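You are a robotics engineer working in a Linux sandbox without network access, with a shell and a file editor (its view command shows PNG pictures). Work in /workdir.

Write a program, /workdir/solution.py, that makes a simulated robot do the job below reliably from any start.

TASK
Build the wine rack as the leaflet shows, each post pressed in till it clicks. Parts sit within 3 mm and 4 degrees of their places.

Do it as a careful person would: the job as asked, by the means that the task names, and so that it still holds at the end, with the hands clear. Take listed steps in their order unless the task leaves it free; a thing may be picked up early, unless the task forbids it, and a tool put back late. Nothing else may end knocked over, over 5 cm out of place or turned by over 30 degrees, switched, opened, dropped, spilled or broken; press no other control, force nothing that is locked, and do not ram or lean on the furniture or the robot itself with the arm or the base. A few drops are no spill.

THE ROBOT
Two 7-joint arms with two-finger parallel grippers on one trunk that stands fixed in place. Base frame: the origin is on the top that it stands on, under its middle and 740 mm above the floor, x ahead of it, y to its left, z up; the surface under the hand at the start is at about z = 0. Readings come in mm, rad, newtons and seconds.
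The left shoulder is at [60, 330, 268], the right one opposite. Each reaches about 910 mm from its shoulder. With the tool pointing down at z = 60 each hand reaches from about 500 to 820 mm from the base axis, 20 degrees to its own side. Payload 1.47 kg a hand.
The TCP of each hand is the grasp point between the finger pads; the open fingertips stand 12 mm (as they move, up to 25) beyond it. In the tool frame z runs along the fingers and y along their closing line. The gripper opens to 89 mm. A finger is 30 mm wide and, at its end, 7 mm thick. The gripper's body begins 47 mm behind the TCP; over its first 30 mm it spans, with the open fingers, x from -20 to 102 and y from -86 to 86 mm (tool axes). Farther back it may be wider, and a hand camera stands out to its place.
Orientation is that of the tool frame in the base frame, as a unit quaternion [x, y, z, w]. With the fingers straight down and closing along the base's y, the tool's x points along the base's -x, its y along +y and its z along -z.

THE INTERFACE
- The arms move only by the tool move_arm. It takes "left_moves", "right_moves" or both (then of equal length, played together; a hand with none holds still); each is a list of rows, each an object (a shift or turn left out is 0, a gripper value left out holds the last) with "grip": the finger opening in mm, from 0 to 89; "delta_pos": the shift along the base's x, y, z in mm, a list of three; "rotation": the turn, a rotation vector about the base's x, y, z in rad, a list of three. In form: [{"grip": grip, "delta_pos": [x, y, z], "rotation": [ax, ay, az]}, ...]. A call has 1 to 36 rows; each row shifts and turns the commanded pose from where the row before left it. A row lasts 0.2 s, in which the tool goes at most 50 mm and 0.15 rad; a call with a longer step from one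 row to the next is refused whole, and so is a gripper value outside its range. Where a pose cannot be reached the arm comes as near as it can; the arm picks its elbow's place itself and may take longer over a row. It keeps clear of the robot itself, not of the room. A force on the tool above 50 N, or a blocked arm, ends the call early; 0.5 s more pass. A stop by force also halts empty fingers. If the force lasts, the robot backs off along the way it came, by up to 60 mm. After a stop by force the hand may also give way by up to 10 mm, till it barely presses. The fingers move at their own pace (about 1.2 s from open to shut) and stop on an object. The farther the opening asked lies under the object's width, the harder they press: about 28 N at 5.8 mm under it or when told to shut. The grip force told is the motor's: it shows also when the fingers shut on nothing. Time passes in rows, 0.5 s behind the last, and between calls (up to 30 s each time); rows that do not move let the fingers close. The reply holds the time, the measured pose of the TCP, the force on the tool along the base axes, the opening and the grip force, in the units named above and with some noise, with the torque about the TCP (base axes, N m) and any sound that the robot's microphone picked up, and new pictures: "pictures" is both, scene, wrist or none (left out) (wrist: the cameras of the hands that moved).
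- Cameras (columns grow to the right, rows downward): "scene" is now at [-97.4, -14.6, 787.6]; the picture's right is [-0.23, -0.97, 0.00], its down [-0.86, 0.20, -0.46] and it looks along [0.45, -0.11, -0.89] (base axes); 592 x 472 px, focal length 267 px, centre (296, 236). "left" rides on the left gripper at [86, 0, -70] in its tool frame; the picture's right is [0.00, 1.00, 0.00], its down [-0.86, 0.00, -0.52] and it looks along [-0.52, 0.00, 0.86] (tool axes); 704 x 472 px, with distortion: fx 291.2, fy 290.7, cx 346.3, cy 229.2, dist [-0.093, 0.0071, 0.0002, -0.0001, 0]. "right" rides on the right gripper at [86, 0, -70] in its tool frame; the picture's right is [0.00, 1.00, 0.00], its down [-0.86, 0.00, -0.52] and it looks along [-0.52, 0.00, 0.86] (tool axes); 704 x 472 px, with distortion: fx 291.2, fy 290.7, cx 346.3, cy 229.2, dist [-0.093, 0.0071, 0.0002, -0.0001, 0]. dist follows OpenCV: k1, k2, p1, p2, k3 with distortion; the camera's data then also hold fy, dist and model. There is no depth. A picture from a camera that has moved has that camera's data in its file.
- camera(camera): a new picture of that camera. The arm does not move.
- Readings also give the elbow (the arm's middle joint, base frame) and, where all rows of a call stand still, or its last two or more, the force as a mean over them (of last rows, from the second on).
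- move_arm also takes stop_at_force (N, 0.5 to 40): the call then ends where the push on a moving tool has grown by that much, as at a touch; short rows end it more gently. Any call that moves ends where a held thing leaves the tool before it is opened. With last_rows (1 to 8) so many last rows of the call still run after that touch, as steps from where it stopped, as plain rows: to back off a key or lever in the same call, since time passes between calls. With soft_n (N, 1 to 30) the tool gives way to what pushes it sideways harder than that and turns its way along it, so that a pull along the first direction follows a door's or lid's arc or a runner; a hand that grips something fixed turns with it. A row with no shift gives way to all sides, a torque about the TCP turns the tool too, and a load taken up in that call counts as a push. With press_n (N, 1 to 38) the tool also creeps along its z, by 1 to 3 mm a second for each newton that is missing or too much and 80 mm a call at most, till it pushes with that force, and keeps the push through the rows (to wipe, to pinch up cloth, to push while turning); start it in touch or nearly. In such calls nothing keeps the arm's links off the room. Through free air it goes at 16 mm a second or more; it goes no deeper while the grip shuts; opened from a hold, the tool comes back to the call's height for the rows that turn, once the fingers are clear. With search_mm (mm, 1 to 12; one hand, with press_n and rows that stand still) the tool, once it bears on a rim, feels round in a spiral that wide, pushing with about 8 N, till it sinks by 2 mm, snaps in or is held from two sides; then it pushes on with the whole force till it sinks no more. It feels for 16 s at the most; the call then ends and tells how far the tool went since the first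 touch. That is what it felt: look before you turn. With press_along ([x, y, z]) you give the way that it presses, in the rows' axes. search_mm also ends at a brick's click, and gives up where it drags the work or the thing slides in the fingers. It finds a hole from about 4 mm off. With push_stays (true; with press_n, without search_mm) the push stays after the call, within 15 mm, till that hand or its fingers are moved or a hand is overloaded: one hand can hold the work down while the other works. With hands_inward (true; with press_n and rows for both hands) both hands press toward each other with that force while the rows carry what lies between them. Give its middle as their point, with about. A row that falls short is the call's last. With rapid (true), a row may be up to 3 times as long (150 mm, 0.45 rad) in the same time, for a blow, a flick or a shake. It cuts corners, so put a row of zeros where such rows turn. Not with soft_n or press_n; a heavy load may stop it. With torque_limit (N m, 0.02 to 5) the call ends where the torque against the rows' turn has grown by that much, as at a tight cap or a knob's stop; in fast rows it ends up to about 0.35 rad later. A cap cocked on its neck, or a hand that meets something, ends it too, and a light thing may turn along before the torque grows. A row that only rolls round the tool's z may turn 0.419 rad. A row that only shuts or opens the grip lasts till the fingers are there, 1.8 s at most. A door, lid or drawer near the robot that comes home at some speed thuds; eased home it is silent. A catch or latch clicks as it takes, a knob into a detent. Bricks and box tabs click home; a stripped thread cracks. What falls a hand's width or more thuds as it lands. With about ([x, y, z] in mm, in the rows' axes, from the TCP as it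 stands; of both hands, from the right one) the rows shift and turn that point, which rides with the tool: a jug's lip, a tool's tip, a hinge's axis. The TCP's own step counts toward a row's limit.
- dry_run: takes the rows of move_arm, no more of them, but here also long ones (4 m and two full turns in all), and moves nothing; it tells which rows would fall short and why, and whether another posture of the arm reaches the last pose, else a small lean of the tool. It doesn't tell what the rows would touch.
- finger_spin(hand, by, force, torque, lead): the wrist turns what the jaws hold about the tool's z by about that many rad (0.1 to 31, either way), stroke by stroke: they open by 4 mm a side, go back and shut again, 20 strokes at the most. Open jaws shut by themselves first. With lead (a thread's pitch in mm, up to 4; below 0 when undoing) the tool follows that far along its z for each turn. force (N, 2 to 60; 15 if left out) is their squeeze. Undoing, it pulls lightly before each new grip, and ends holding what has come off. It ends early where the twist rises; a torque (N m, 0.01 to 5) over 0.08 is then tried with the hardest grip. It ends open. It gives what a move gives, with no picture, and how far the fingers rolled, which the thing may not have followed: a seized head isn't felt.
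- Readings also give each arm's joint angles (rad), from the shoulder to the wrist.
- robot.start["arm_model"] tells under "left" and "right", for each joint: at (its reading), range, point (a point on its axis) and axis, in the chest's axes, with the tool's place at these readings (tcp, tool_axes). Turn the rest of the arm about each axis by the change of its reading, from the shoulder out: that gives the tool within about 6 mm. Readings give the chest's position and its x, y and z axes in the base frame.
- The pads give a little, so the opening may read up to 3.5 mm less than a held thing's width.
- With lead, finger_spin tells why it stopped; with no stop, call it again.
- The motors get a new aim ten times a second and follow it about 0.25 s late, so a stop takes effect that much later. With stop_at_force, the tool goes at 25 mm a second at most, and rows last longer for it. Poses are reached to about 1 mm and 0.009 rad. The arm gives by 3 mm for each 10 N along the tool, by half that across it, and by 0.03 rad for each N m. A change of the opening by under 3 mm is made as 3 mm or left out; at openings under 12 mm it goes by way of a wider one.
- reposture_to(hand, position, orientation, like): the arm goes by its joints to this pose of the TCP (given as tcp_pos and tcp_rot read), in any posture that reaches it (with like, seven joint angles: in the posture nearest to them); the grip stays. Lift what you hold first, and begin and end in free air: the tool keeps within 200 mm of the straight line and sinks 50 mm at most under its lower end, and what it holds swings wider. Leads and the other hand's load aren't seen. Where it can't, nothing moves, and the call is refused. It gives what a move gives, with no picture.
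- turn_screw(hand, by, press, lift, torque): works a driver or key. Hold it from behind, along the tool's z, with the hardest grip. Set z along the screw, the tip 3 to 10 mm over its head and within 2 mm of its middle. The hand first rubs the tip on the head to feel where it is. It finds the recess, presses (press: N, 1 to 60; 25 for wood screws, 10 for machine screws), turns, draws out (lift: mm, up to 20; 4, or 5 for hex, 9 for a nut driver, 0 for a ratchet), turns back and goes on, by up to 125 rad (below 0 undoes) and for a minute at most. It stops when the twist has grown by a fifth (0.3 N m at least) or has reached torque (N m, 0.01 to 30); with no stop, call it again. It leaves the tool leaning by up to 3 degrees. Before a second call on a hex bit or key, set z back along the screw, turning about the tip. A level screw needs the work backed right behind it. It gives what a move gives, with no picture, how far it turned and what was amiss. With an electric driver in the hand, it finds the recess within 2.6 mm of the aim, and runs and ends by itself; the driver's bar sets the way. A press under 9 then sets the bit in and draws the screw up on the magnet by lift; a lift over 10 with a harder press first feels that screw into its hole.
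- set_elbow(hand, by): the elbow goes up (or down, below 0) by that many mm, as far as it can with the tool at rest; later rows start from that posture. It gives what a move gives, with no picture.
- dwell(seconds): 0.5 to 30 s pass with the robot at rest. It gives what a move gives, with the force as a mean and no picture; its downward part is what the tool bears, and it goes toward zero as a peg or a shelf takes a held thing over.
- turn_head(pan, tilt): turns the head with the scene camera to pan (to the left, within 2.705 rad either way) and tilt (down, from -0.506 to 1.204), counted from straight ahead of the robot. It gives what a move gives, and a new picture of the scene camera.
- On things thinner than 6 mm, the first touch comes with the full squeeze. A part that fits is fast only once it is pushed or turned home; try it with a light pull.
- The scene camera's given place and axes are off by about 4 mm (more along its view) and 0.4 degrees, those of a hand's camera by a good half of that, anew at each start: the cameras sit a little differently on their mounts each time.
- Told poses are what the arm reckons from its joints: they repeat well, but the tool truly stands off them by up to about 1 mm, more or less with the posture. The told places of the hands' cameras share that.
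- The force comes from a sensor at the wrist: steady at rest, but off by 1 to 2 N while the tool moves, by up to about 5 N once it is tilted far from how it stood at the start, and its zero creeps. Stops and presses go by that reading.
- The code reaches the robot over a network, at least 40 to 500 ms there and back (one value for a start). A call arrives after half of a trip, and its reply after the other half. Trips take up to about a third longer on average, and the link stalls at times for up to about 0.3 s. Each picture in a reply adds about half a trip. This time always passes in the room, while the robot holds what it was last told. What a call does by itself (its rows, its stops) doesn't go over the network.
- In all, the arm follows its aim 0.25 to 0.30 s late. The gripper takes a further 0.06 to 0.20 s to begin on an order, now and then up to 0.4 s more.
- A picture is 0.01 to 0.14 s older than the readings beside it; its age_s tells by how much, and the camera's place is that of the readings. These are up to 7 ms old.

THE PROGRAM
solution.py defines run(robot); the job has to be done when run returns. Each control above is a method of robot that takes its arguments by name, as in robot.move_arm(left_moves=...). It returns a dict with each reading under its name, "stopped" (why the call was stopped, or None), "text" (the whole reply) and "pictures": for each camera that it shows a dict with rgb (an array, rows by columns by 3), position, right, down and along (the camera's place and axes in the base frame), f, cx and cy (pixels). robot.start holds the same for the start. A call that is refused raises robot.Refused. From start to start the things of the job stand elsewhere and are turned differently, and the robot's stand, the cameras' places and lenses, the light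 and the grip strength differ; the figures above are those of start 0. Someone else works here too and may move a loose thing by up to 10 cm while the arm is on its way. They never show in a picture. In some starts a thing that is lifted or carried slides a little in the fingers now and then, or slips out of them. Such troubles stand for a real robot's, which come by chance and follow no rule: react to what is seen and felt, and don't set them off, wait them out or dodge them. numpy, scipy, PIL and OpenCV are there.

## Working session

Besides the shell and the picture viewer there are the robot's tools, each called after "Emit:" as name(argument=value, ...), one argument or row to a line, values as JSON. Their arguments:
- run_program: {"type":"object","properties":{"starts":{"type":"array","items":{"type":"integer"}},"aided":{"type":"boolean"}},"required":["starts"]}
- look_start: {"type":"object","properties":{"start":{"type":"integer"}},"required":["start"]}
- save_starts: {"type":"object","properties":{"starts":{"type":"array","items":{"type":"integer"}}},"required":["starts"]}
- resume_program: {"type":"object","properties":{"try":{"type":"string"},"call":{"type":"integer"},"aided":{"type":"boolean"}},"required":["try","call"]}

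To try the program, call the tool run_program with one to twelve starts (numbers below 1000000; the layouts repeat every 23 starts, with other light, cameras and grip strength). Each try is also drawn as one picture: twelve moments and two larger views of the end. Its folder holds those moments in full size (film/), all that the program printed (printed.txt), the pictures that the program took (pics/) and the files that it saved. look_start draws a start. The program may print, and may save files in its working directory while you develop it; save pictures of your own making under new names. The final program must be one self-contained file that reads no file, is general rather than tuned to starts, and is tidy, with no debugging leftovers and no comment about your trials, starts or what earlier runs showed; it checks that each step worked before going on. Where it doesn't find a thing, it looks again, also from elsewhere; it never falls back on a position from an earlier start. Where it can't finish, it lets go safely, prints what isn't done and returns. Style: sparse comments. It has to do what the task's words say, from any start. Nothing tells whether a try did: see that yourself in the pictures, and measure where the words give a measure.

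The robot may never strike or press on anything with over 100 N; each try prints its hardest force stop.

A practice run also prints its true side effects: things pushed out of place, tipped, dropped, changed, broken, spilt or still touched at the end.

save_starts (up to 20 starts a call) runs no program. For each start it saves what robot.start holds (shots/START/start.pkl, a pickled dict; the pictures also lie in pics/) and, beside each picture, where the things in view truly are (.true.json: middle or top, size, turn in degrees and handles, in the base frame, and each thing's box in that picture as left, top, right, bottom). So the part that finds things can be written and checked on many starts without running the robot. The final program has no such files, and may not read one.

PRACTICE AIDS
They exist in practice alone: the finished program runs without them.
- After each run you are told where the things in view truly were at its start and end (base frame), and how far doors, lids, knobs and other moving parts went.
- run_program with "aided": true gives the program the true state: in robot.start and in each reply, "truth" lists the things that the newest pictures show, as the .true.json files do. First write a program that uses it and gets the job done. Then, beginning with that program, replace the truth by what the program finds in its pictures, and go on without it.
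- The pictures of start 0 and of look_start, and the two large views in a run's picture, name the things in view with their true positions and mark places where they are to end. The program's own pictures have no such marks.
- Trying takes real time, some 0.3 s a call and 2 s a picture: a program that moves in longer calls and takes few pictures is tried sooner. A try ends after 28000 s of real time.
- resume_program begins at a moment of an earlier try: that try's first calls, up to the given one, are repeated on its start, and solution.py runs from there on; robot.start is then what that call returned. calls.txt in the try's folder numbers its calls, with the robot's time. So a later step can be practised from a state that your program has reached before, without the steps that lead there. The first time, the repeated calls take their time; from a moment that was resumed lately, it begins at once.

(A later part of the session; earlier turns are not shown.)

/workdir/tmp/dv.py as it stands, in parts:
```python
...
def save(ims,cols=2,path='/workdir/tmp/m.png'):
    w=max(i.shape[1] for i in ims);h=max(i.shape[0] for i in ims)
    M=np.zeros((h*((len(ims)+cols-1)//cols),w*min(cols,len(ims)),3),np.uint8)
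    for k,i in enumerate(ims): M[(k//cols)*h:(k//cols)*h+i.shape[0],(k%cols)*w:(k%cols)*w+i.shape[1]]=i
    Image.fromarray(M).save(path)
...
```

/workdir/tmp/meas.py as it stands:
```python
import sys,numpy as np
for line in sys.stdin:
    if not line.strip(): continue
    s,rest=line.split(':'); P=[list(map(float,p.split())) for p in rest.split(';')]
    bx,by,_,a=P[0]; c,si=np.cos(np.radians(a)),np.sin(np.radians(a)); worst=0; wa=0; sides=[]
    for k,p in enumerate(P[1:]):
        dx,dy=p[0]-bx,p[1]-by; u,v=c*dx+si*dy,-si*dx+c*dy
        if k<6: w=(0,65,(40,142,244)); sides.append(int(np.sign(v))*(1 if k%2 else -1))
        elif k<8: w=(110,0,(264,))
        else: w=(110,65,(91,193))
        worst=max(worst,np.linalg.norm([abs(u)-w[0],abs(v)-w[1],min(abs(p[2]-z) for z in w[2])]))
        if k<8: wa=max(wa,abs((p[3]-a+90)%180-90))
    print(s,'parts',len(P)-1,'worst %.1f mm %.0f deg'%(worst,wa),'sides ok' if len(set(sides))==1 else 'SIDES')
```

Emit:
run_program(
  starts=[305,306,307,308,309,310,311,312,313,314,315,316],
)

```text
start 305: the program ran to its end; ended at 699 s after 450 calls; force stops 0; side effects: none; picture: runs/056_start305/film.png
truly, at the start (base frame, mm): wine rack base middle [471.0, 110.0, 18.0], turned 179.0 degrees; neck rail middle [331.0, 245.0, 18.0], turned 6.0 degrees; bottle rail middle [382.0, -90.0, 18.0], turned 164.0 degrees; neck rail middle [306.0, 337.0, 18.0], turned -164.0 degrees; bottle rail middle [356.0, -176.0, 18.0], turned 178.0 degrees; neck rail middle [551.0, 350.0, 18.0], turned 62.0 degrees; bottle rail middle [314.0, -251.0, 18.0], turned -3.0 degrees; top bar middle [381.0, 575.0, 16.0], turned 107.0 degrees; top bar middle [324.0, -459.0, 18.0], turned -28.0 degrees; rack post middle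 [245.0, 435.0, 51.0], turned -90.0 degrees; rack post middle [310.0, 435.0, 51.0], turned -90.0 degrees; rack post middle [245.0, -315.0, 51.0], turned -90.0 degrees; rack post middle [310.0, -315.0, 51.0], turned -90.0 degrees; rack post middle [375.0, 435.0, 51.0], turned -90.0 degrees; rack post middle [440.0, 435.0, 51.0], turned -90.0 degrees; rack post middle [375.0, -315.0, 51.0], turned -90.0 degrees
truly, at the end (base frame, mm): wine rack base middle [471.0, 110.0, 18.0], turned 179.0 degrees; neck rail middle [469.0, 45.0, 40.0], turned -1.0 degrees; bottle rail middle [472.0, 175.0, 142.0], turned 179.0 degrees; neck rail middle [469.0, 45.0, 142.0], turned 179.0 degrees; bottle rail middle [472.0, 175.0, 40.0], turned 179.0 degrees; neck rail middle [469.0, 45.0, 244.0], turned -1.0 degrees; bottle rail middle [471.0, 175.0, 244.0], turned -1.0 degrees; top bar middle [360.0, 113.0, 264.0], turned -1.0 degrees; top bar middle [580.0, 108.0, 264.0], turned -1.0 degrees; rack post middle [582.0, 173.0, 193.0], turned -158.0 degrees; rack post middle [362.0, 177.0, 193.0], turned -126.0 degrees; rack post middle [359.0, 48.0, 193.0], turned -55.0 degrees; rack post middle [579.0, 42.0, 91.0], turned -59.0 degrees; rack post middle [582.0, 173.0, 91.0], turned -120.0 degrees; rack post middle [579.0, 42.0, 193.0], turned -131.0 degrees; rack post middle [362.0, 177.0, 91.0], turned -38.0 degrees
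Setback: a bottle rail is not where it was.
The wine rack is built.

start 306: the program ran to its end; ended at 720 s after 474 calls; force stops 0; side effects: none; picture: runs/056_start306/film.png
truly, at the start (base frame, mm): wine rack base middle [206.0, -84.0, 18.0], turned 67.0 degrees; neck rail middle [414.0, -1.0, 18.0], turned 93.0 degrees; bottle rail middle [483.0, 36.0, 18.0], turned -81.0 degrees; neck rail middle [221.0, 174.0, 18.0], turned 180.0 degrees; bottle rail middle [340.0, -285.0, 18.0], turned -8.0 degrees; neck rail middle [471.0, 263.0, 18.0], turned 12.0 degrees; bottle rail middle [416.0, -356.0, 18.0], turned 179.0 degrees; top bar middle [401.0, 495.0, 16.0], turned 70.0 degrees; top bar middle [342.0, -475.0, 20.0], turned -90.0 degrees; rack post middle [245.0, 335.0, 51.0], turned -90.0 degrees; rack post middle [310.0, 335.0, 51.0], turned -90.0 degrees; rack post middle [245.0, -415.0, 51.0], turned -90.0 degrees; rack post middle [310.0, -415.0, 51.0], turned -90.0 degrees; rack post middle [375.0, 335.0, 51.0], turned -90.0 degrees; rack post middle [440.0, 335.0, 51.0], turned -90.0 degrees; rack post middle [375.0, -415.0, 51.0], turned -90.0 degrees
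truly, at the end (base frame, mm): wine rack base middle [206.0, -84.0, 18.0], turned 67.0 degrees; neck rail middle [266.0, -109.0, 40.0], turned -113.0 degrees; bottle rail middle [146.0, -58.0, 142.0], turned -113.0 degrees; neck rail middle [266.0, -109.0, 142.0], turned 67.0 degrees; bottle rail middle [146.0, -58.0, 40.0], turned 67.0 degrees; neck rail middle [266.0, -109.0, 244.0], turned -113.0 degrees; bottle rail middle [146.0, -58.0, 244.0], turned -113.0 degrees; top bar middle [163.0, -185.0, 264.0], turned 67.0 degrees; top bar middle [248.0, 18.0, 264.0], turned 67.0 degrees; rack post middle [309.0, -8.0, 193.0], turned -143.0 degrees; rack post middle [103.0, -159.0, 193.0], turned -93.0 degrees; rack post middle [188.0, 44.0, 193.0], turned -37.0 degrees; rack post middle [189.0, 43.0, 91.0], turned 11.0 degrees; rack post middle [223.0, -210.0, 193.0], turned -167.0 degrees; rack post middle [223.0, -210.0, 91.0], turned -165.0 degrees; rack post middle [308.0, -8.0, 91.0], turned 5.0 degrees
Setback: the neck rail slipped out of the right hand.
The wine rack is built.

start 307: the program ran to its end; ended at 754 s after 440 calls; force stops 0; side effects: none; picture: runs/056_start307/film.png
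truly, at the start (base frame, mm): wine rack base middle [296.0, 175.0, 18.0], turned 175.0 degrees; neck rail middle [317.0, 336.0, 18.0], turned 11.0 degrees; bottle rail middle [351.0, -12.0, 18.0], turned 15.0 degrees; neck rail middle [245.0, 412.0, 18.0], turned -7.0 degrees; bottle rail middle [120.0, -83.0, 18.0], turned 73.0 degrees; neck rail middle [297.0, 472.0, 18.0], turned -1.0 degrees; bottle rail middle [354.0, -116.0, 18.0], turned 11.0 degrees; top bar middle [343.0, 595.0, 20.0], turned -90.0 degrees; top bar middle [323.0, -341.0, 16.0], turned 104.0 degrees; rack post middle [245.0, 535.0, 51.0], turned -90.0 degrees; rack post middle [310.0, 535.0, 51.0], turned -90.0 degrees; rack post middle [245.0, -215.0, 51.0], turned -90.0 degrees; rack post middle [310.0, -215.0, 51.0], turned -90.0 degrees; rack post middle [375.0, 535.0, 51.0], turned -90.0 degrees; rack post middle [440.0, 535.0, 51.0], turned -90.0 degrees; rack post middle [375.0, -215.0, 51.0], turned -90.0 degrees
truly, at the end (base frame, mm): wine rack base middle [296.0, 175.0, 18.0], turned 175.0 degrees; neck rail middle [302.0, 240.0, 40.0], turned -5.0 degrees; bottle rail middle [291.0, 111.0, 40.0], turned -5.0 degrees; neck rail middle [302.0, 240.0, 142.0], turned -5.0 degrees; bottle rail middle [291.0, 110.0, 142.0], turned 175.0 degrees; neck rail middle [302.0, 240.0, 244.0], turned -5.0 degrees; bottle rail middle [291.0, 110.0, 244.0], turned -5.0 degrees; top bar middle [406.0, 166.0, 264.0], turned 175.0 degrees; top bar middle [186.0, 185.0, 264.0], turned 175.0 degrees; rack post middle [412.0, 230.0, 91.0], turned -164.0 degrees; rack post middle [193.0, 250.0, 91.0], turned 115.0 degrees; rack post middle [401.0, 101.0, 91.0], turned 69.0 degrees; rack post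 middle [182.0, 119.0, 193.0], turned -69.0 degrees; rack post middle [182.0, 120.0, 91.0], turned 173.0 degrees; rack post middle [412.0, 231.0, 193.0], turned -130.0 degrees; rack post middle [192.0, 250.0, 193.0], turned -141.0 degrees
The wine rack is built.

start 308: the program ran to its end; ended at 656 s after 456 calls; force stops 0; side effects: none; picture: runs/056_start308/film.png
truly, at the start (base frame, mm): wine rack base middle [257.0, -35.0, 18.0], turned -134.0 degrees; neck rail middle [267.0, 163.0, 18.0], turned -5.0 degrees; bottle rail middle [305.0, -238.0, 18.0], turned -4.0 degrees; neck rail middle [350.0, 212.0, 18.0], turned 0.0 degrees; bottle rail middle [353.0, -305.0, 18.0], turned 0.0 degrees; neck rail middle [315.0, 262.0, 18.0], turned -3.0 degrees; bottle rail middle [389.0, -361.0, 18.0], turned 0.0 degrees; top bar middle [602.0, 269.0, 16.0], turned 30.0 degrees; top bar middle [371.0, -581.0, 16.0], turned -50.0 degrees; rack post middle [245.0, 335.0, 51.0], turned -90.0 degrees; rack post middle [310.0, 335.0, 51.0], turned -90.0 degrees; rack post middle [310.0, -415.0, 51.0], turned -90.0 degrees; rack post middle [375.0, 335.0, 51.0], turned -90.0 degrees; rack post middle [440.0, 335.0, 51.0], turned -90.0 degrees; rack post middle [375.0, -415.0, 51.0], turned -90.0 degrees; rack post middle [440.0, -415.0, 51.0], turned -90.0 degrees
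truly, at the end (base frame, mm): wine rack base middle [261.0, -43.0, 18.0], turned -135.0 degrees; neck rail middle [306.0, -89.0, 40.0], turned -135.0 degrees; bottle rail middle [215.0, 3.0, 142.0], turned 45.0 degrees; neck rail middle [306.0, -88.0, 142.0], turned 45.0 degrees; bottle rail middle [215.0, 3.0, 40.0], turned 45.0 degrees; neck rail middle [306.0, -89.0, 244.0], turned 45.0 degrees; bottle rail middle [215.0, 3.0, 244.0], turned 45.0 degrees; top bar middle [182.0, -120.0, 264.0], turned -135.0 degrees; top bar middle [338.0, 35.0, 264.0], turned -136.0 degrees; rack post middle [384.0, -11.0, 193.0], turned -147.0 degrees; rack post middle [228.0, -166.0, 193.0], turned 178.0 degrees; rack post middle [293.0, 81.0, 193.0], turned 5.0 degrees; rack post middle [384.0, -12.0, 91.0], turned -37.0 degrees; rack post middle [293.0, 81.0, 91.0], turned -109.0 degrees; rack post middle [137.0, -74.0, 193.0], turned 169.0 degrees; rack post middle [137.0, -74.0, 91.0], turned -3.0 degrees
The wine rack is built.

start 309: the program ran to its end; ended at 640 s after 448 calls; force stops 0; side effects: none; picture: runs/056_start309/film.png
truly, at the start (base frame, mm): wine rack base middle [389.0, 255.0, 18.0], turned -3.0 degrees; neck rail middle [436.0, 404.0, 18.0], turned -177.0 degrees; bottle rail middle [319.0, -94.0, 18.0], turned -4.0 degrees; neck rail middle [190.0, 85.0, 18.0], turned 91.0 degrees; bottle rail middle [300.0, -142.0, 18.0], turned 0.0 degrees; bottle rail middle [319.0, -197.0, 18.0], turned 1.0 degrees; top bar middle [322.0, 629.0, 18.0], turned -27.0 degrees; top bar middle [292.0, -325.0, 20.0], turned -90.0 degrees; rack post middle [260.0, 485.0, 51.0], turned -90.0 degrees; rack post middle [195.0,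 -265.0, 51.0], turned -90.0 degrees; rack post middle [260.0, -265.0, 51.0], turned -90.0 degrees; rack post middle [325.0, 485.0, 51.0], turned -90.0 degrees; rack post middle [390.0, 485.0, 51.0], turned -90.0 degrees; rack post middle [325.0, -265.0, 51.0], turned -90.0 degrees; rack post middle [390.0, -265.0, 51.0], turned -90.0 degrees; leaflet middle [569.0, -231.0, 133.0], turned -92.0 degrees
truly, at the end (base frame, mm): wine rack base middle [386.0, 256.0, 18.0], turned -3.0 degrees; neck rail middle [383.0, 191.0, 142.0], turned 177.0 degrees; bottle rail middle [390.0, 321.0, 142.0], turned -4.0 degrees; neck rail middle [382.0, 191.0, 40.0], turned -3.0 degrees; bottle rail middle [390.0, 321.0, 40.0], turned 176.0 degrees; neck rail middle [382.0, 191.0, 244.0], turned 177.0 degrees; bottle rail middle [391.0, 321.0, 244.0], turned -3.0 degrees; top bar middle [277.0, 262.0, 264.0], turned -4.0 degrees; top bar middle [496.0, 250.0, 264.0], turned -4.0 degrees; rack post middle [500.0, 314.0, 193.0], turned -129.0 degrees; rack post middle [281.0, 328.0, 193.0], turned -133.0 degrees; rack post middle [492.0, 185.0, 193.0], turned -92.0 degrees; rack post middle [280.0, 328.0, 91.0], turned -33.0 degrees; rack post middle [492.0, 185.0, 91.0], turned -141.0 degrees; rack post middle [500.0, 314.0, 91.0], turned -126.0 degrees; rack post middle [272.0, 198.0, 91.0], turned -65.0 degrees
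The wine rack is built.

start 310: the program ran to its end; ended at 942 s after 534 calls; force stops 0; side effects: none; picture: runs/056_start310/film.png
truly, at the start (base frame, mm): wine rack base middle [405.0, 136.0, 18.0], turned 92.0 degrees; neck rail middle [292.0, 316.0, 18.0], turned -176.0 degrees; bottle rail middle [248.0, 13.0, 18.0], turned -91.0 degrees; neck rail middle [288.0, 397.0, 18.0], turned -9.0 degrees; bottle rail middle [134.0, -99.0, 18.0], turned 110.0 degrees; neck rail middle [315.0, 466.0, 18.0], turned -2.0 degrees; bottle rail middle [502.0, -281.0, 18.0], turned -85.0 degrees; top bar middle [354.0, 693.0, 16.0], turned 91.0 degrees; top bar middle [306.0, -364.0, 16.0], turned 100.0 degrees; rack post middle [245.0, 535.0, 51.0], turned -90.0 degrees; rack post middle [310.0, 535.0, 51.0], turned -90.0 degrees; rack post middle [245.0, -215.0, 51.0], turned -90.0 degrees; rack post middle [310.0, -215.0, 51.0], turned -90.0 degrees; rack post middle [375.0, 535.0, 51.0], turned -90.0 degrees; rack post middle [440.0, 535.0, 51.0], turned -90.0 degrees; rack post middle [375.0, -215.0, 51.0], turned -90.0 degrees
truly, at the end (base frame, mm): wine rack base middle [405.0, 136.0, 18.0], turned 92.0 degrees; neck rail middle [470.0, 138.0, 40.0], turned 92.0 degrees; bottle rail middle [340.0, 133.0, 40.0], turned -88.0 degrees; neck rail middle [470.0, 138.0, 142.0], turned -88.0 degrees; bottle rail middle [340.0, 134.0, 142.0], turned 92.0 degrees; neck rail middle [470.0, 138.0, 244.0], turned -88.0 degrees; bottle rail middle [340.0, 134.0, 244.0], turned -88.0 degrees; top bar middle [408.0, 26.0, 264.0], turned -88.0 degrees; top bar middle [400.0, 246.0, 264.0], turned -88.0 degrees; rack post middle [336.0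, 243.0, 91.0], turned -171.0 degrees; rack post middle [466.0, 248.0, 91.0], turned -172.0 degrees; rack post middle [344.0, 23.0, 91.0], turned -13.0 degrees; rack post middle [466.0, 248.0, 193.0], turned -29.0 degrees; rack post middle [336.0, 244.0, 193.0], turned 96.0 degrees; rack post middle [344.0, 24.0, 193.0], turned -64.0 degrees
Setback: the post slipped out of the left hand.
Setback: the post was hemmed in.
Setback: the post was hemmed in.
Setback: the bottle rail slipped out of the right hand.
The wine rack is built.

start 311: the program ran to its end; ended at 868 s after 582 calls; force stops 0; side effects: none; picture: runs/056_start311/film.png
truly, at the start (base frame, mm): wine rack base middle [462.0, 7.0, 18.0], turned 2.0 degrees; neck rail middle [442.0, 142.0, 18.0], turned 175.0 degrees; bottle rail middle [365.0, -201.0, 18.0], turned -19.0 degrees; neck rail middle [486.0, 205.0, 18.0], turned -173.0 degrees; bottle rail middle [386.0, -329.0, 18.0], turned -8.0 degrees; neck rail middle [390.0, 275.0, 18.0], turned -178.0 degrees; bottle rail middle [176.0, -125.0, 18.0], turned 105.0 degrees; top bar middle [141.0, 54.0, 16.0], turned -68.0 degrees; top bar middle [144.0, -484.0, 16.0], turned 165.0 degrees; rack post middle [245.0, 335.0, 51.0], turned -90.0 degrees; rack post middle [310.0, 335.0, 51.0], turned -90.0 degrees; rack post middle [245.0, -415.0, 51.0], turned -90.0 degrees; rack post middle [310.0, -415.0, 51.0], turned -90.0 degrees; rack post middle [375.0, 335.0, 51.0], turned -90.0 degrees; rack post middle [440.0, 335.0, 51.0], turned -90.0 degrees; rack post middle [375.0, -415.0, 51.0], turned -90.0 degrees
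truly, at the end (base frame, mm): wine rack base middle [461.0, 7.0, 18.0], turned 2.0 degrees; neck rail middle [464.0, -58.0, 40.0], turned -178.0 degrees; bottle rail middle [459.0, 72.0, 40.0], turned 2.0 degrees; neck rail middle [464.0, -58.0, 142.0], turned -178.0 degrees; bottle rail middle [460.0, 72.0, 142.0], turned 2.0 degrees; neck rail middle [464.0, -58.0, 244.0], turned -178.0 degrees; bottle rail middle [460.0, 72.0, 244.0], turned -178.0 degrees; top bar middle [352.0, 2.0, 264.0], turned -178.0 degrees; top bar middle [572.0, 12.0, 264.0], turned 2.0 degrees; rack post middle [349.0, 68.0, 91.0], turned -150.0 degrees; rack post middle [350.0, 68.0, 193.0], turned -34.0 degrees; rack post middle [354.0, -62.0, 91.0], turned -154.0 degrees; rack post middle [354.0, -63.0, 193.0], turned -36.0 degrees
Setback: a neck rail is not where it was.
Setback: a neck rail is not where it was.
Setback: there is no room for the fingers at the neck rail.
The wine rack is built.

start 312: the program ran to its end; ended at 1337 s after 715 calls; force stops 0; side effects: none; picture: runs/056_start312/film.png
truly, at the start (base frame, mm): wine rack base middle [426.0, -10.0, 18.0], turned 84.0 degrees; neck rail middle [240.0, 445.0, 18.0], turned 36.0 degrees; bottle rail middle [343.0, -215.0, 18.0], turned -12.0 degrees; neck rail middle [439.0, 223.0, 18.0], turned 152.0 degrees; bottle rail middle [332.0, -298.0, 18.0], turned 4.0 degrees; neck rail middle [194.0, 32.0, 18.0], turned -50.0 degrees; bottle rail middle [357.0, -353.0, 18.0], turned -5.0 degrees; top bar middle [454.0, 464.0, 16.0], turned -112.0 degrees; top bar middle [327.0, -570.0, 11.0], turned 121.0 degrees; rack post middle [245.0, 335.0, 51.0], turned -90.0 degrees; rack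 post middle [310.0, 335.0, 51.0], turned -90.0 degrees; rack post middle [310.0, -415.0, 51.0], turned -90.0 degrees; rack post middle [375.0, 335.0, 51.0], turned -90.0 degrees; rack post middle [440.0, 335.0, 51.0], turned -90.0 degrees; rack post middle [375.0, -415.0, 51.0], turned -90.0 degrees; rack post middle [440.0, -415.0, 51.0], turned -90.0 degrees
truly, at the end (base frame, mm): wine rack base middle [426.0, -10.0, 18.0], turned 84.0 degrees; neck rail middle [490.0, -17.0, 142.0], turned -96.0 degrees; bottle rail middle [361.0, -3.0, 40.0], turned 84.0 degrees; neck rail middle [490.0, -16.0, 40.0], turned 84.0 degrees; bottle rail middle [362.0, -4.0, 142.0], turned -96.0 degrees; neck rail middle [490.0, -17.0, 244.0], turned -96.0 degrees; bottle rail middle [361.0, -4.0, 244.0], turned 84.0 degrees; top bar middle [414.0, -120.0, 264.0], turned -96.0 degrees; top bar middle [437.0, 99.0, 264.0], turned 84.0 degrees; rack post middle [373.0, 106.0, 193.0], turned -121.0 degrees; rack post middle [373.0, 106.0, 91.0], turned -164.0 degrees; rack post middle [501.0, 93.0, 193.0], turned -118.0 degrees; rack post middle [350.0, -113.0, 193.0], turned -23.0 degrees; rack post middle [479.0, -126.0, 193.0], turned -36.0 degrees; rack post middle [350.0, -113.0, 91.0], turned -63.0 degrees
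Setback: the bottle rail slipped out of the left hand.
Setback: the neck rail slipped out of the right hand.
Setback: the bottle rail slipped out of the right hand.
The wine rack is built.

start 313: the program ran to its end; ended at 817 s after 543 calls; force stops 0; side effects: none; picture: runs/056_start313/film.png
truly, at the start (base frame, mm): wine rack base middle [339.0, 108.0, 18.0], turned -87.0 degrees; neck rail middle [138.0, 80.0, 18.0], turned -95.0 degrees; bottle rail middle [335.0, -65.0, 18.0], turned 1.0 degrees; neck rail middle [269.0, 344.0, 18.0], turned 23.0 degrees; bottle rail middle [520.0, -190.0, 18.0], turned 89.0 degrees; neck rail middle [341.0, 640.0, 18.0], turned 4.0 degrees; bottle rail middle [88.0, -168.0, 18.0], turned -153.0 degrees; top bar middle [343.0, 545.0, 20.0], turned -90.0 degrees; top bar middle [360.0, -435.0, 16.0], turned 48.0 degrees; rack post middle [245.0, 485.0, 51.0], turned -90.0 degrees; rack post middle [310.0, 485.0, 51.0], turned -90.0 degrees; rack post middle [245.0, -265.0, 51.0], turned -90.0 degrees; rack post middle [310.0, -265.0, 51.0], turned -90.0 degrees; rack post middle [375.0, 485.0, 51.0], turned -90.0 degrees; rack post middle [440.0, 485.0, 51.0], turned -90.0 degrees; rack post middle [375.0, -265.0, 51.0], turned -90.0 degrees
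truly, at the end (base frame, mm): wine rack base middle [339.0, 108.0, 18.0], turned -86.0 degrees; neck rail middle [403.0, 111.0, 40.0], turned -86.0 degrees; bottle rail middle [274.0, 104.0, 40.0], turned 94.0 degrees; neck rail middle [403.0, 112.0, 142.0], turned 94.0 degrees; bottle rail middle [273.0, 104.0, 142.0], turned 94.0 degrees; neck rail middle [403.0, 112.0, 244.0], turned -86.0 degrees; bottle rail middle [273.0, 105.0, 244.0], turned 94.0 degrees; top bar middle [345.0, -1.0, 264.0], turned -87.0 degrees; top bar middle [331.0, 218.0, 264.0], turned -87.0 degrees; rack post middle [266.0, 214.0, 193.0], turned -138.0 degrees; rack post middle [410.0, 2.0, 193.0], turned -127.0 degrees; rack post middle [267.0, 214.0, 91.0], turned -63.0 degrees; rack post middle [396.0, 222.0, 193.0], turned -129.0 degrees; rack post middle [281.0, -6.0, 193.0], turned -158.0 degrees; rack post middle [281.0, -6.0, 91.0], turned -21.0 degrees; rack post middle [410.0, 2.0, 91.0], turned -34.0 degrees
The wine rack is built.

start 314: the program ran to its end; ended at 762 s after 551 calls; force stops 0; side effects: none; picture: runs/056_start314/film.png
truly, at the start (base frame, mm): wine rack base middle [347.0, 174.0, 18.0], turned 96.0 degrees; neck rail middle [145.0, 117.0, 18.0], turned -84.0 degrees; bottle rail middle [277.0, -52.0, 18.0], turned 3.0 degrees; neck rail middle [346.0, 375.0, 18.0], turned 1.0 degrees; bottle rail middle [254.0, -418.0, 18.0], turned -173.0 degrees; neck rail middle [279.0, 417.0, 18.0], turned 0.0 degrees; bottle rail middle [308.0, -149.0, 18.0], turned 178.0 degrees; top bar middle [385.0, 564.0, 20.0], turned 81.0 degrees; top bar middle [292.0, -325.0, 20.0], turned -90.0 degrees; rack post middle [260.0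, 485.0, 51.0], turned -90.0 degrees; rack post middle [195.0, -265.0, 51.0], turned -90.0 degrees; rack post middle [260.0, -265.0, 51.0], turned -90.0 degrees; rack post middle [325.0, 485.0, 51.0], turned -90.0 degrees; rack post middle [390.0, 485.0, 51.0], turned -90.0 degrees; rack post middle [325.0, -265.0, 51.0], turned -90.0 degrees; rack post middle [390.0, -265.0, 51.0], turned -90.0 degrees
truly, at the end (base frame, mm): wine rack base middle [350.0, 164.0, 18.0], turned 99.0 degrees; neck rail middle [414.0, 173.0, 40.0], turned -81.0 degrees; bottle rail middle [285.0, 154.0, 40.0], turned 99.0 degrees; neck rail middle [414.0, 173.0, 142.0], turned -81.0 degrees; bottle rail middle [285.0, 155.0, 142.0], turned -81.0 degrees; neck rail middle [414.0, 173.0, 244.0], turned -81.0 degrees; bottle rail middle [285.0, 155.0, 244.0], turned -81.0 degrees; top bar middle [366.0, 55.0, 264.0], turned -82.0 degrees; top bar middle [332.0, 273.0, 264.0], turned -82.0 degrees; rack post middle [397.0, 282.0, 193.0], turned -148.0 degrees; rack post middle [302.0, 45.0, 91.0], turned 165.0 degrees; rack post middle [268.0, 263.0, 193.0], turned -26.0 degrees; rack post middle [430.0, 64.0, 91.0], turned -155.0 degrees; rack post middle [268.0, 263.0, 91.0], turned 29.0 degrees; rack post middle [302.0, 46.0, 193.0], turned -62.0 degrees
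Setback: a top bar is not where it was.
The wine rack is built.

start 315: the program ran to its end; ended at 695 s after 439 calls; force stops 0; side effects: none; picture: runs/056_start315/film.png
truly, at the start (base frame, mm): wine rack base middle [347.0, 60.0, 18.0], turned 110.0 degrees; neck rail middle [348.0, 256.0, 18.0], turned 1.0 degrees; bottle rail middle [350.0, -135.0, 18.0], turned 0.0 degrees; neck rail middle [398.0, 311.0, 18.0], turned -3.0 degrees; bottle rail middle [167.0, -190.0, 18.0], turned 0.0 degrees; neck rail middle [347.0, 368.0, 18.0], turned -6.0 degrees; bottle rail middle [327.0, -255.0, 18.0], turned -1.0 degrees; top bar middle [326.0, 588.0, 16.0], turned 82.0 degrees; top bar middle [314.0, -462.0, 16.0], turned -78.0 degrees; rack post middle [245.0, 435.0, 51.0], turned -90.0 degrees; rack post middle [310.0, 435.0, 51.0], turned -90.0 degrees; rack post middle [245.0, -315.0, 51.0], turned -90.0 degrees; rack post middle [310.0, -315.0, 51.0], turned -90.0 degrees; rack post middle [375.0, 435.0, 51.0], turned -90.0 degrees; rack post middle [440.0, 435.0, 51.0], turned -90.0 degrees; rack post middle [375.0, -315.0, 51.0], turned -90.0 degrees
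truly, at the end (base frame, mm): wine rack base middle [347.0, 60.0, 18.0], turned 110.0 degrees; neck rail middle [408.0, 81.0, 40.0], turned -70.0 degrees; bottle rail middle [285.0, 38.0, 40.0], turned -70.0 degrees; neck rail middle [408.0, 81.0, 142.0], turned 110.0 degrees; bottle rail middle [285.0, 39.0, 142.0], turned -70.0 degrees; neck rail middle [408.0, 81.0, 244.0], turned -70.0 degrees; bottle rail middle [285.0, 38.0, 244.0], turned 110.0 degrees; top bar middle [384.0, -44.0, 264.0], turned -71.0 degrees; top bar middle [309.0, 163.0, 264.0], turned 109.0 degrees; rack post middle [248.0, 142.0, 193.0], turned -174.0 degrees; rack post middle [248.0, 142.0, 91.0], turned -152.0 degrees; rack post middle [445.0, -23.0, 193.0], turned -48.0 degrees; rack post middle [371.0, 185.0, 91.0], turned -36.0 degrees; rack post middle [322.0, -65.0, 193.0], turned -138.0 degrees; rack post middle [371.0, 184.0, 193.0], turned -121.0 degrees; rack post middle [322.0, -65.0, 91.0], turned -40.0 degrees
The wine rack is built.

start 316: the program ran to its end; ended at 704 s after 447 calls; force stops 0; side effects: none; picture: runs/056_start316/film.png
truly, at the start (base frame, mm): wine rack base middle [290.0, 167.0, 18.0], turned -76.0 degrees; neck rail middle [356.0, 354.0, 18.0], turned 2.0 degrees; bottle rail middle [572.0, 206.0, 18.0], turned 142.0 degrees; neck rail middle [298.0, 459.0, 18.0], turned 1.0 degrees; bottle rail middle [382.0, -89.0, 18.0], turned 11.0 degrees; neck rail middle [324.0, 660.0, 18.0], turned 6.0 degrees; bottle rail middle [390.0, -361.0, 18.0], turned -23.0 degrees; top bar middle [358.0, 416.0, 16.0], turned 92.0 degrees; top bar middle [92.0, -107.0, 16.0], turned 174.0 degrees; rack post middle [245.0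, 535.0, 51.0], turned -90.0 degrees; rack post middle [310.0, 535.0, 51.0], turned -90.0 degrees; rack post middle [245.0, -215.0, 51.0], turned -90.0 degrees; rack post middle [310.0, -215.0, 51.0], turned -90.0 degrees; rack post middle [375.0, 535.0, 51.0], turned -90.0 degrees; rack post middle [440.0, 535.0, 51.0], turned -90.0 degrees; rack post middle [375.0, -215.0, 51.0], turned -90.0 degrees
truly, at the end (base frame, mm): wine rack base middle [282.0, 169.0, 18.0], turned -80.0 degrees; neck rail middle [346.0, 181.0, 40.0], turned -80.0 degrees; bottle rail middle [218.0, 158.0, 40.0], turned 100.0 degrees; neck rail middle [346.0, 181.0, 142.0], turned -80.0 degrees; bottle rail middle [218.0, 158.0, 142.0], turned 100.0 degrees; neck rail middle [346.0, 180.0, 244.0], turned -80.0 degrees; bottle rail middle [218.0, 158.0, 244.0], turned 100.0 degrees; top bar middle [301.0, 61.0, 264.0], turned 100.0 degrees; top bar middle [263.0, 278.0, 264.0], turned -80.0 degrees; rack post middle [237.0, 49.0, 91.0], turned 171.0 degrees; rack post middle [365.0, 72.0, 91.0], turned 175.0 degrees; rack post middle [199.0, 266.0, 193.0], turned -80.0 degrees; rack post middle [327.0, 289.0, 193.0], turned -48.0 degrees; rack post middle [327.0, 289.0, 91.0], turned -129.0 degrees; rack post middle [199.0, 266.0, 91.0], turned -116.0 degrees; rack post middle [237.0, 49.0, 193.0], turned -79.0 degrees
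Setback: a neck rail is not where it was.
The wine rack is built.
```

```bash
cd /workdir && python tmp/meas.py <<'E'
305:471 110 18 179;469 45 40 -1;472 175 142 179;469 45 142 179;472 175 40 179;469 45 244 -1;471 175 244 -1;360 113 264 -1;580 108 264 -1;582 173 193;362 177 193;359 48 193;579 42 91;582 173 91;579 42 193;362 177 91
306:206 -84 18 67;266 -109 40 -113;146 -58 142 -113;266 -109 142 67;146 -58 40 67;266 -109 244 -113;146 -58 244 -113;163 -185 264 67;248 18 264 67;309 -8 193;103 -159 193;188 44 193;189 43 91;223 -210 193;223 -210 91;308 -8 91
307:296 175 18 175;302 240 40 -5;291 111 40 -5;302 240 142 -5;291 110 142 175;302 240 244 -5;291 110 244 -5;406 166 264 175;186 185 264 175;412 230 91;193 250 91;401 101 91;182 119 193;182 120 91;412 231 193;192 250 193
308:261 -43 18 -135;306 -89 40 -135;215 3 142 45;306 -88 142 45;215 3 40 45;306 -89 244 45;215 3 244 45;182 -120 264 -135;338 35 264 -136;384 -11 193;228 -166 193;293 81 193;384 -12 91;293 81 91;137 -74 193;137 -74 91
309:386 256 18 -3;383 191 142 177;390 321 142 -4;382 191 40 -3;390 321 40 176;382 191 244 177;391 321 244 -3;277 262 264 -4;496 250 264 -4;500 314 193;281 328 193;492 185 193;280 328 91;492 185 91;500 314 91;272 198 91
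310:405 136 18 92;470 138 40 92;340 133 40 -88;470 138 142 -88;340 134 142 92;470 138 244 -88;340 134 244 -88;408 26 264 -88;400 246 264 -88;336 243 91;466 248 91;344 23 91;466 248 193;336 244 193;344 24 193
311:461 7 18 2;464 -58 40 -178;459 72 40 2;464 -58 142 -178;460 72 142 2;464 -58 244 -178;460 72 244 -178;352 2 264 -178;572 12 264 2;349 68 91;350 68 193;354 -62 91;354 -63 193
312:426 -10 18 84;490 -17 142 -96;361 -3 40 84;490 -16 40 84;362 -4 142 -96;490 -17 244 -96;361 -4 244 84;414 -120 264 -96;437 99 264 84;373 106 193;373 106 91;501 93 193;350 -113 193;479 -126 193;350 -113 91
313:339 108 18 -86;403 111 40 -86;274 104 40 94;403 112 142 94;273 104 142 94;403 112 244 -86;273 105 244 94;345 -1 264 -87;331 218 264 -87;266 214 193;410 2 193;267 214 91;396 222 193;281 -6 193;281 -6 91;410 2 91
314:350 164 18 99;414 173 40 -81;285 154 40 99;414 173 142 -81;285 155 142 -81;414 173 244 -81;285 155 244 -81;366 55 264 -82;332 273 264 -82;397 282 193;302 45 91;268 263 193;430 64 91;268 263 91;302 46 193
315:347 60 18 110;408 81 40 -70;285 38 40 -70;408 81 142 110;285 39 142 -70;408 81 244 -70;285 38 244 110;384 -44 264 -71;309 163 264 109;248 142 193;248 142 91;445 -23 193;371 185 91;322 -65 193;371 184 193;322 -65 91
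316:282 169 18 -80;346 181 40 -80;218 158 40 100;346 181 142 -80;218 158 142 100;346 180 244 -80;218 158 244 100;301 61 264 100;263 278 264 -80;237 49 91;365 72 91;199 266 193;327 289 193;327 289 91;199 266 91;237 49 193
E
ls runs/056_start311 runs/056_start311/film; cmp solution.py tmp/solution_final_056.py && echo same
for s in $(seq 305 316); do echo -n "$s clicks: "; grep -ci "click" runs/056_start$s/calls.txt; done; head -5 runs/056_start311/calls.txt; python -c "
from PIL import Image; print(Image.open('runs/056_start311/film.png').size)"
```

```text
305 parts 15 worst 1.5 mm 0 deg sides ok
306 parts 15 worst 1.8 mm 0 deg sides ok
307 parts 15 worst 1.5 mm 0 deg sides ok
308 parts 15 worst 1.4 mm 1 deg sides ok
309 parts 15 worst 2.0 mm 1 deg sides ok
310 parts 14 worst 1.2 mm 0 deg sides ok
311 parts 12 worst 1.6 mm 0 deg sides ok
312 parts 14 worst 1.2 mm 0 deg sides ok
313 parts 15 worst 1.9 mm 1 deg sides ok
314 parts 14 worst 2.1 mm 1 deg sides ok
315 parts 15 worst 2.0 mm 1 deg sides ok
316 parts 15 worst 0.7 mm 0 deg sides ok
runs/056_start311:
calls.txt
film
film.png
pics
printed.txt
solution.py

runs/056_start311/film:
00_0s.png
01_24s.png
02_90s.png
03_114s.png
04_163s.png
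05_204s.png
06_284s.png
07_355s.png
08_506s.png
09_625s.png
10_819s.png
11_868s.png
same
305 clicks: 0
306 clicks: 0
307 clicks: 0
308 clicks: 0
309 clicks: 0
310 clicks: 0
311 clicks: 0
312 clicks: 0
313 clicks: 0
314 clicks: 0
315 clicks: 0
316 clicks: 0
1 1.0 s move_arm
2 1.9 s move_arm
3 4.5 s reposture_to
4 5.4 s move_arm
5 9.1 s reposture_to
(1280, 1000)
```

View /workdir/runs/056_start311/film.png

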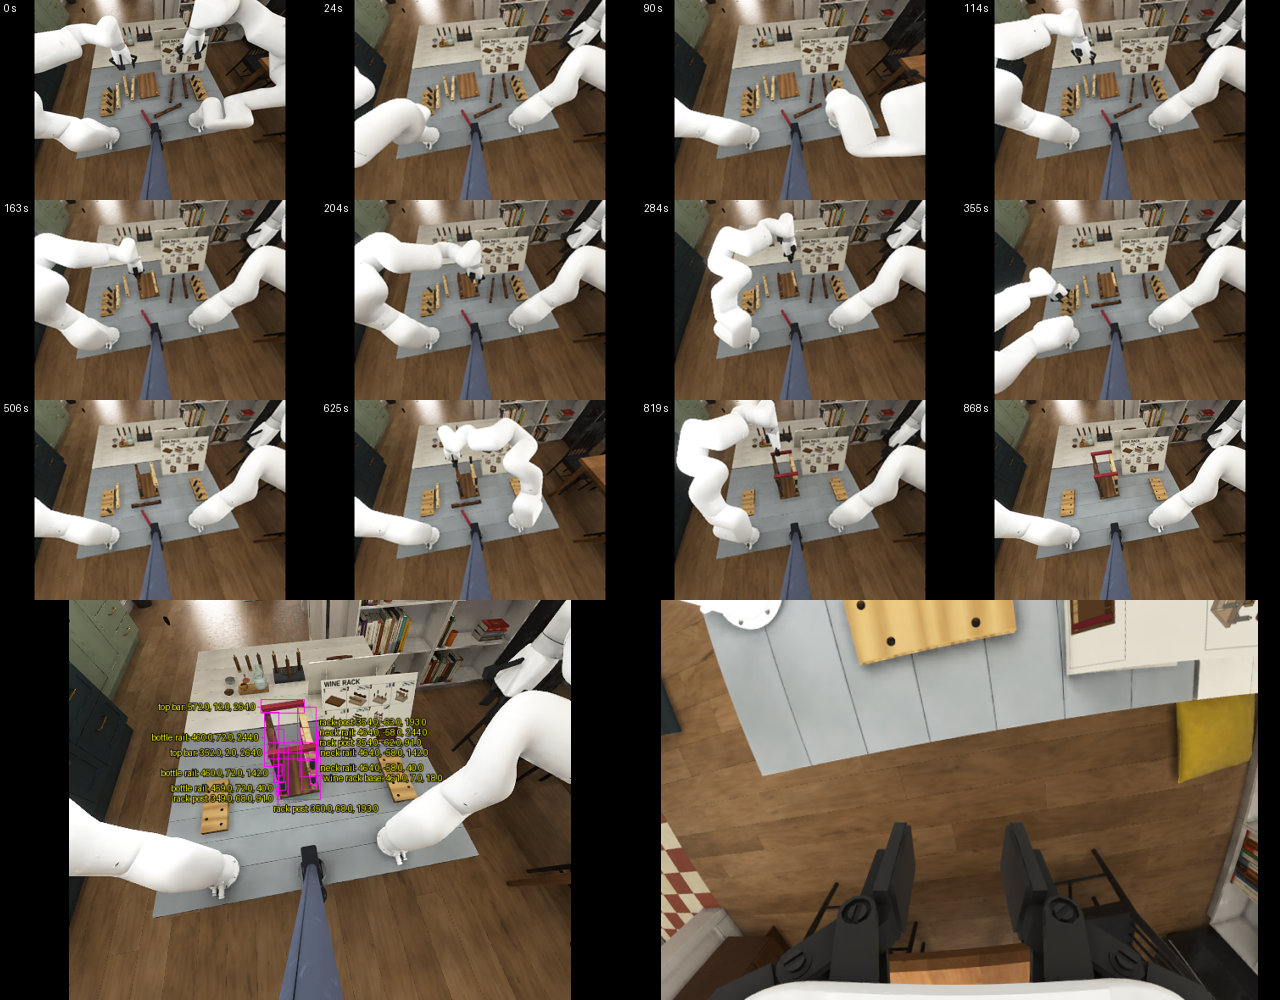

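```bash
cd /workdir && python - <<'E'
from PIL import Image, ImageDraw
import glob
ims=[]
for s in range(305,317):
    f=sorted(glob.glob(f'runs/056_start{s}/film/*.png'))[-1]
    im=Image.open(f).convert('RGB'); w,h=im.size
    im=im.crop((int(w*.12),int(h*.08),int(w*.88),int(h*.80))).resize((520,393),Image.LANCZOS)
    ImageDraw.Draw(im).text((5,5),str(s),fill=(255,255,0)); ims.append(im)
M=Image.new('RGB',(520*3,393*4))
for i,im in enumerate(ims): M.paste(im,(520*(i%3),393*(i//3)))
M.save('tmp/ends056.png')
E
grep -n -i "click" solution.py
```

```text
611:    """A thing of the job. `prior` tells which ways it is free to have moved, `catches` whether posts click into it."""
2029:        """Pushes straight down from a touch, with each of these forces in turn till something clicks."""
2032:            if not self.clicked():
2149:        if not (kind == "post" and self.clicked() or self.sits(part, number)):
2154:    def clicked(self):
2169:        """Presses a post till it clicks; False if its rail proves to be the one without catches."""
2172:            if not self.clicked():
2174:        if self.clicked():
2191:        """Takes the next step. A rail in which no post clicks is rid of its post, put aside and kept for the top."""
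2249:            print(f"Not done: {self.silent_posts} of the posts stand in their holes but did not click.")
```

View /workdir/tmp/ends056.png

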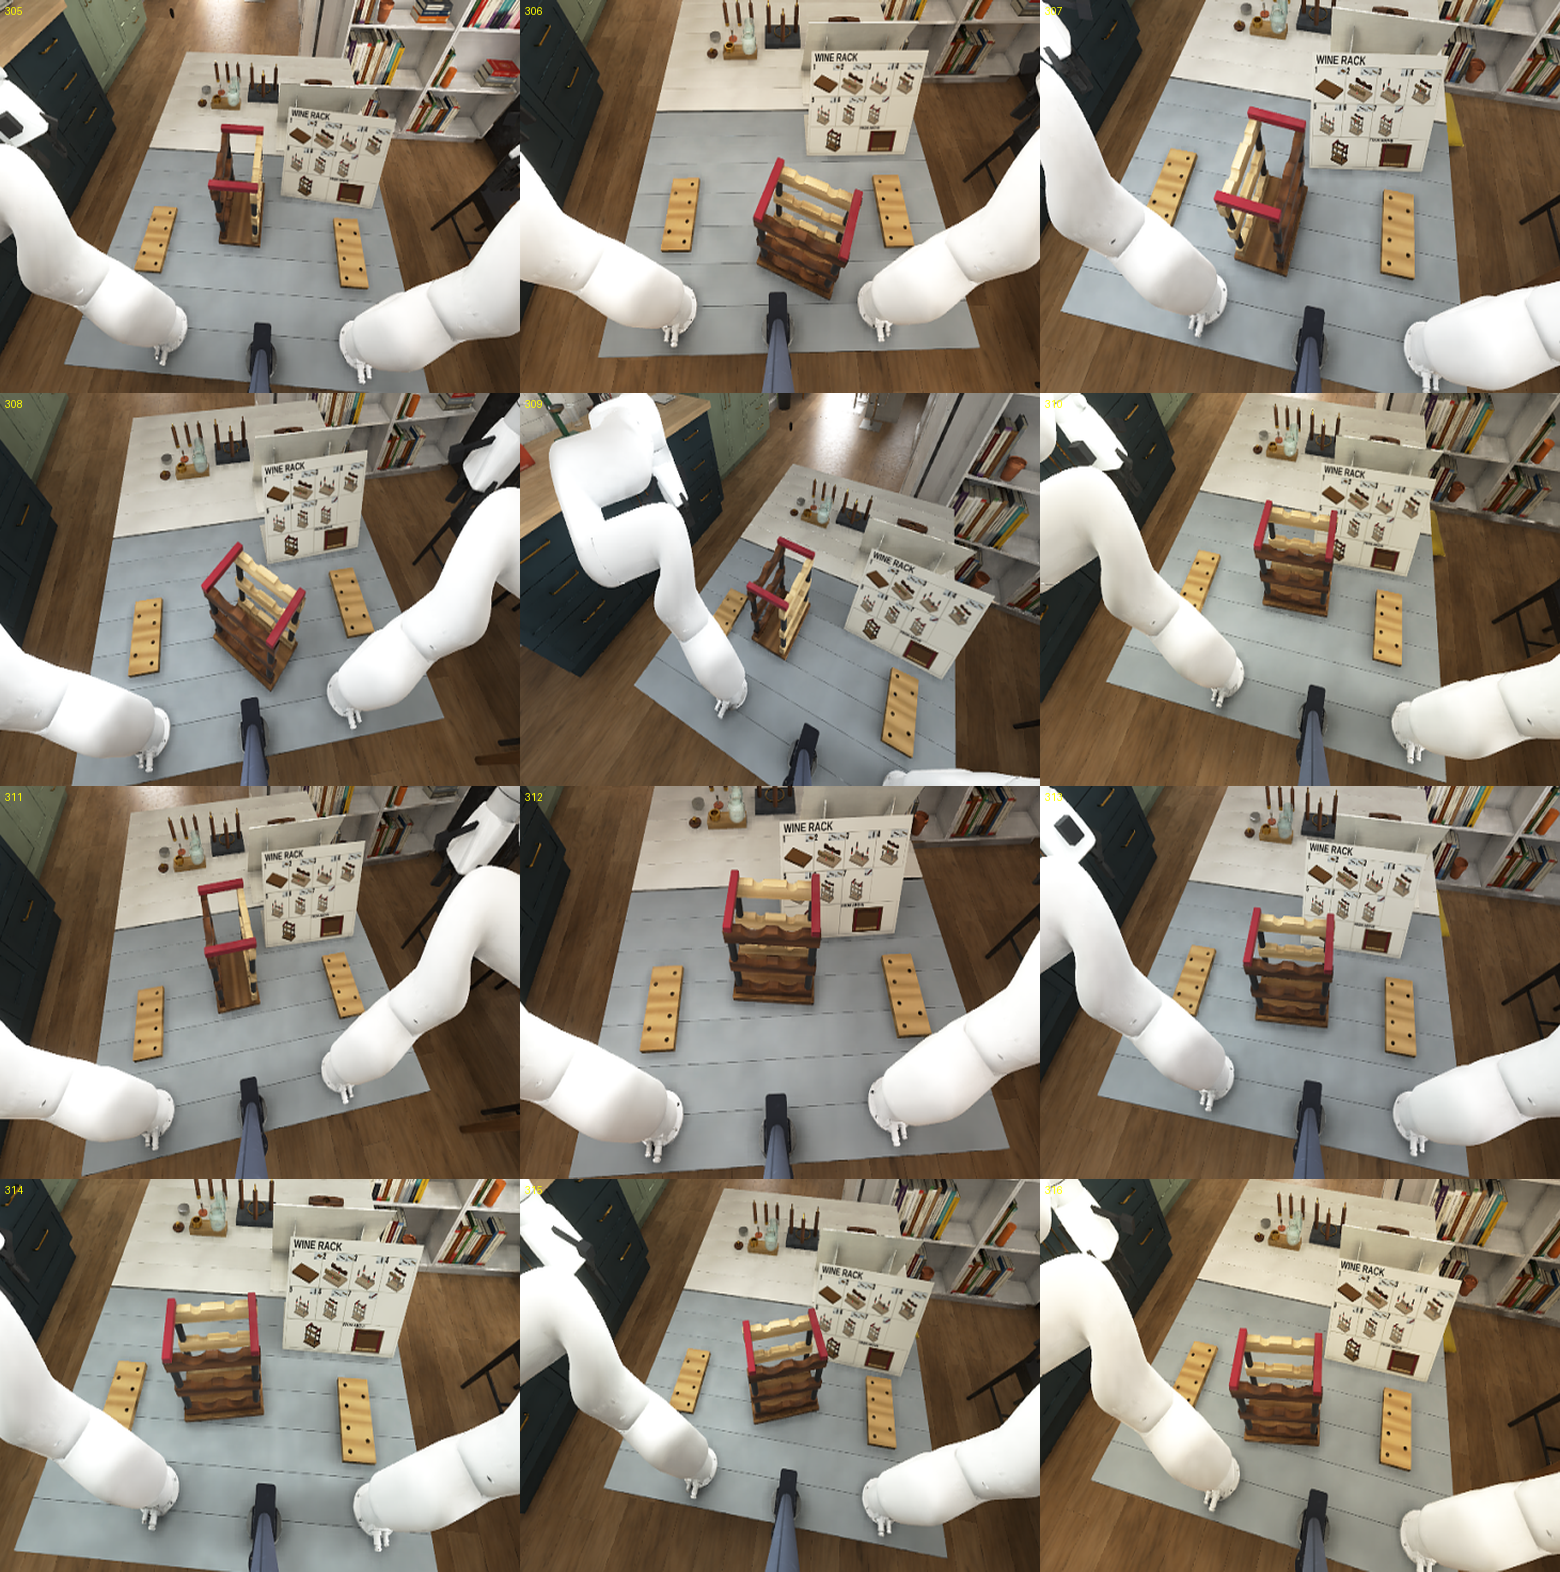

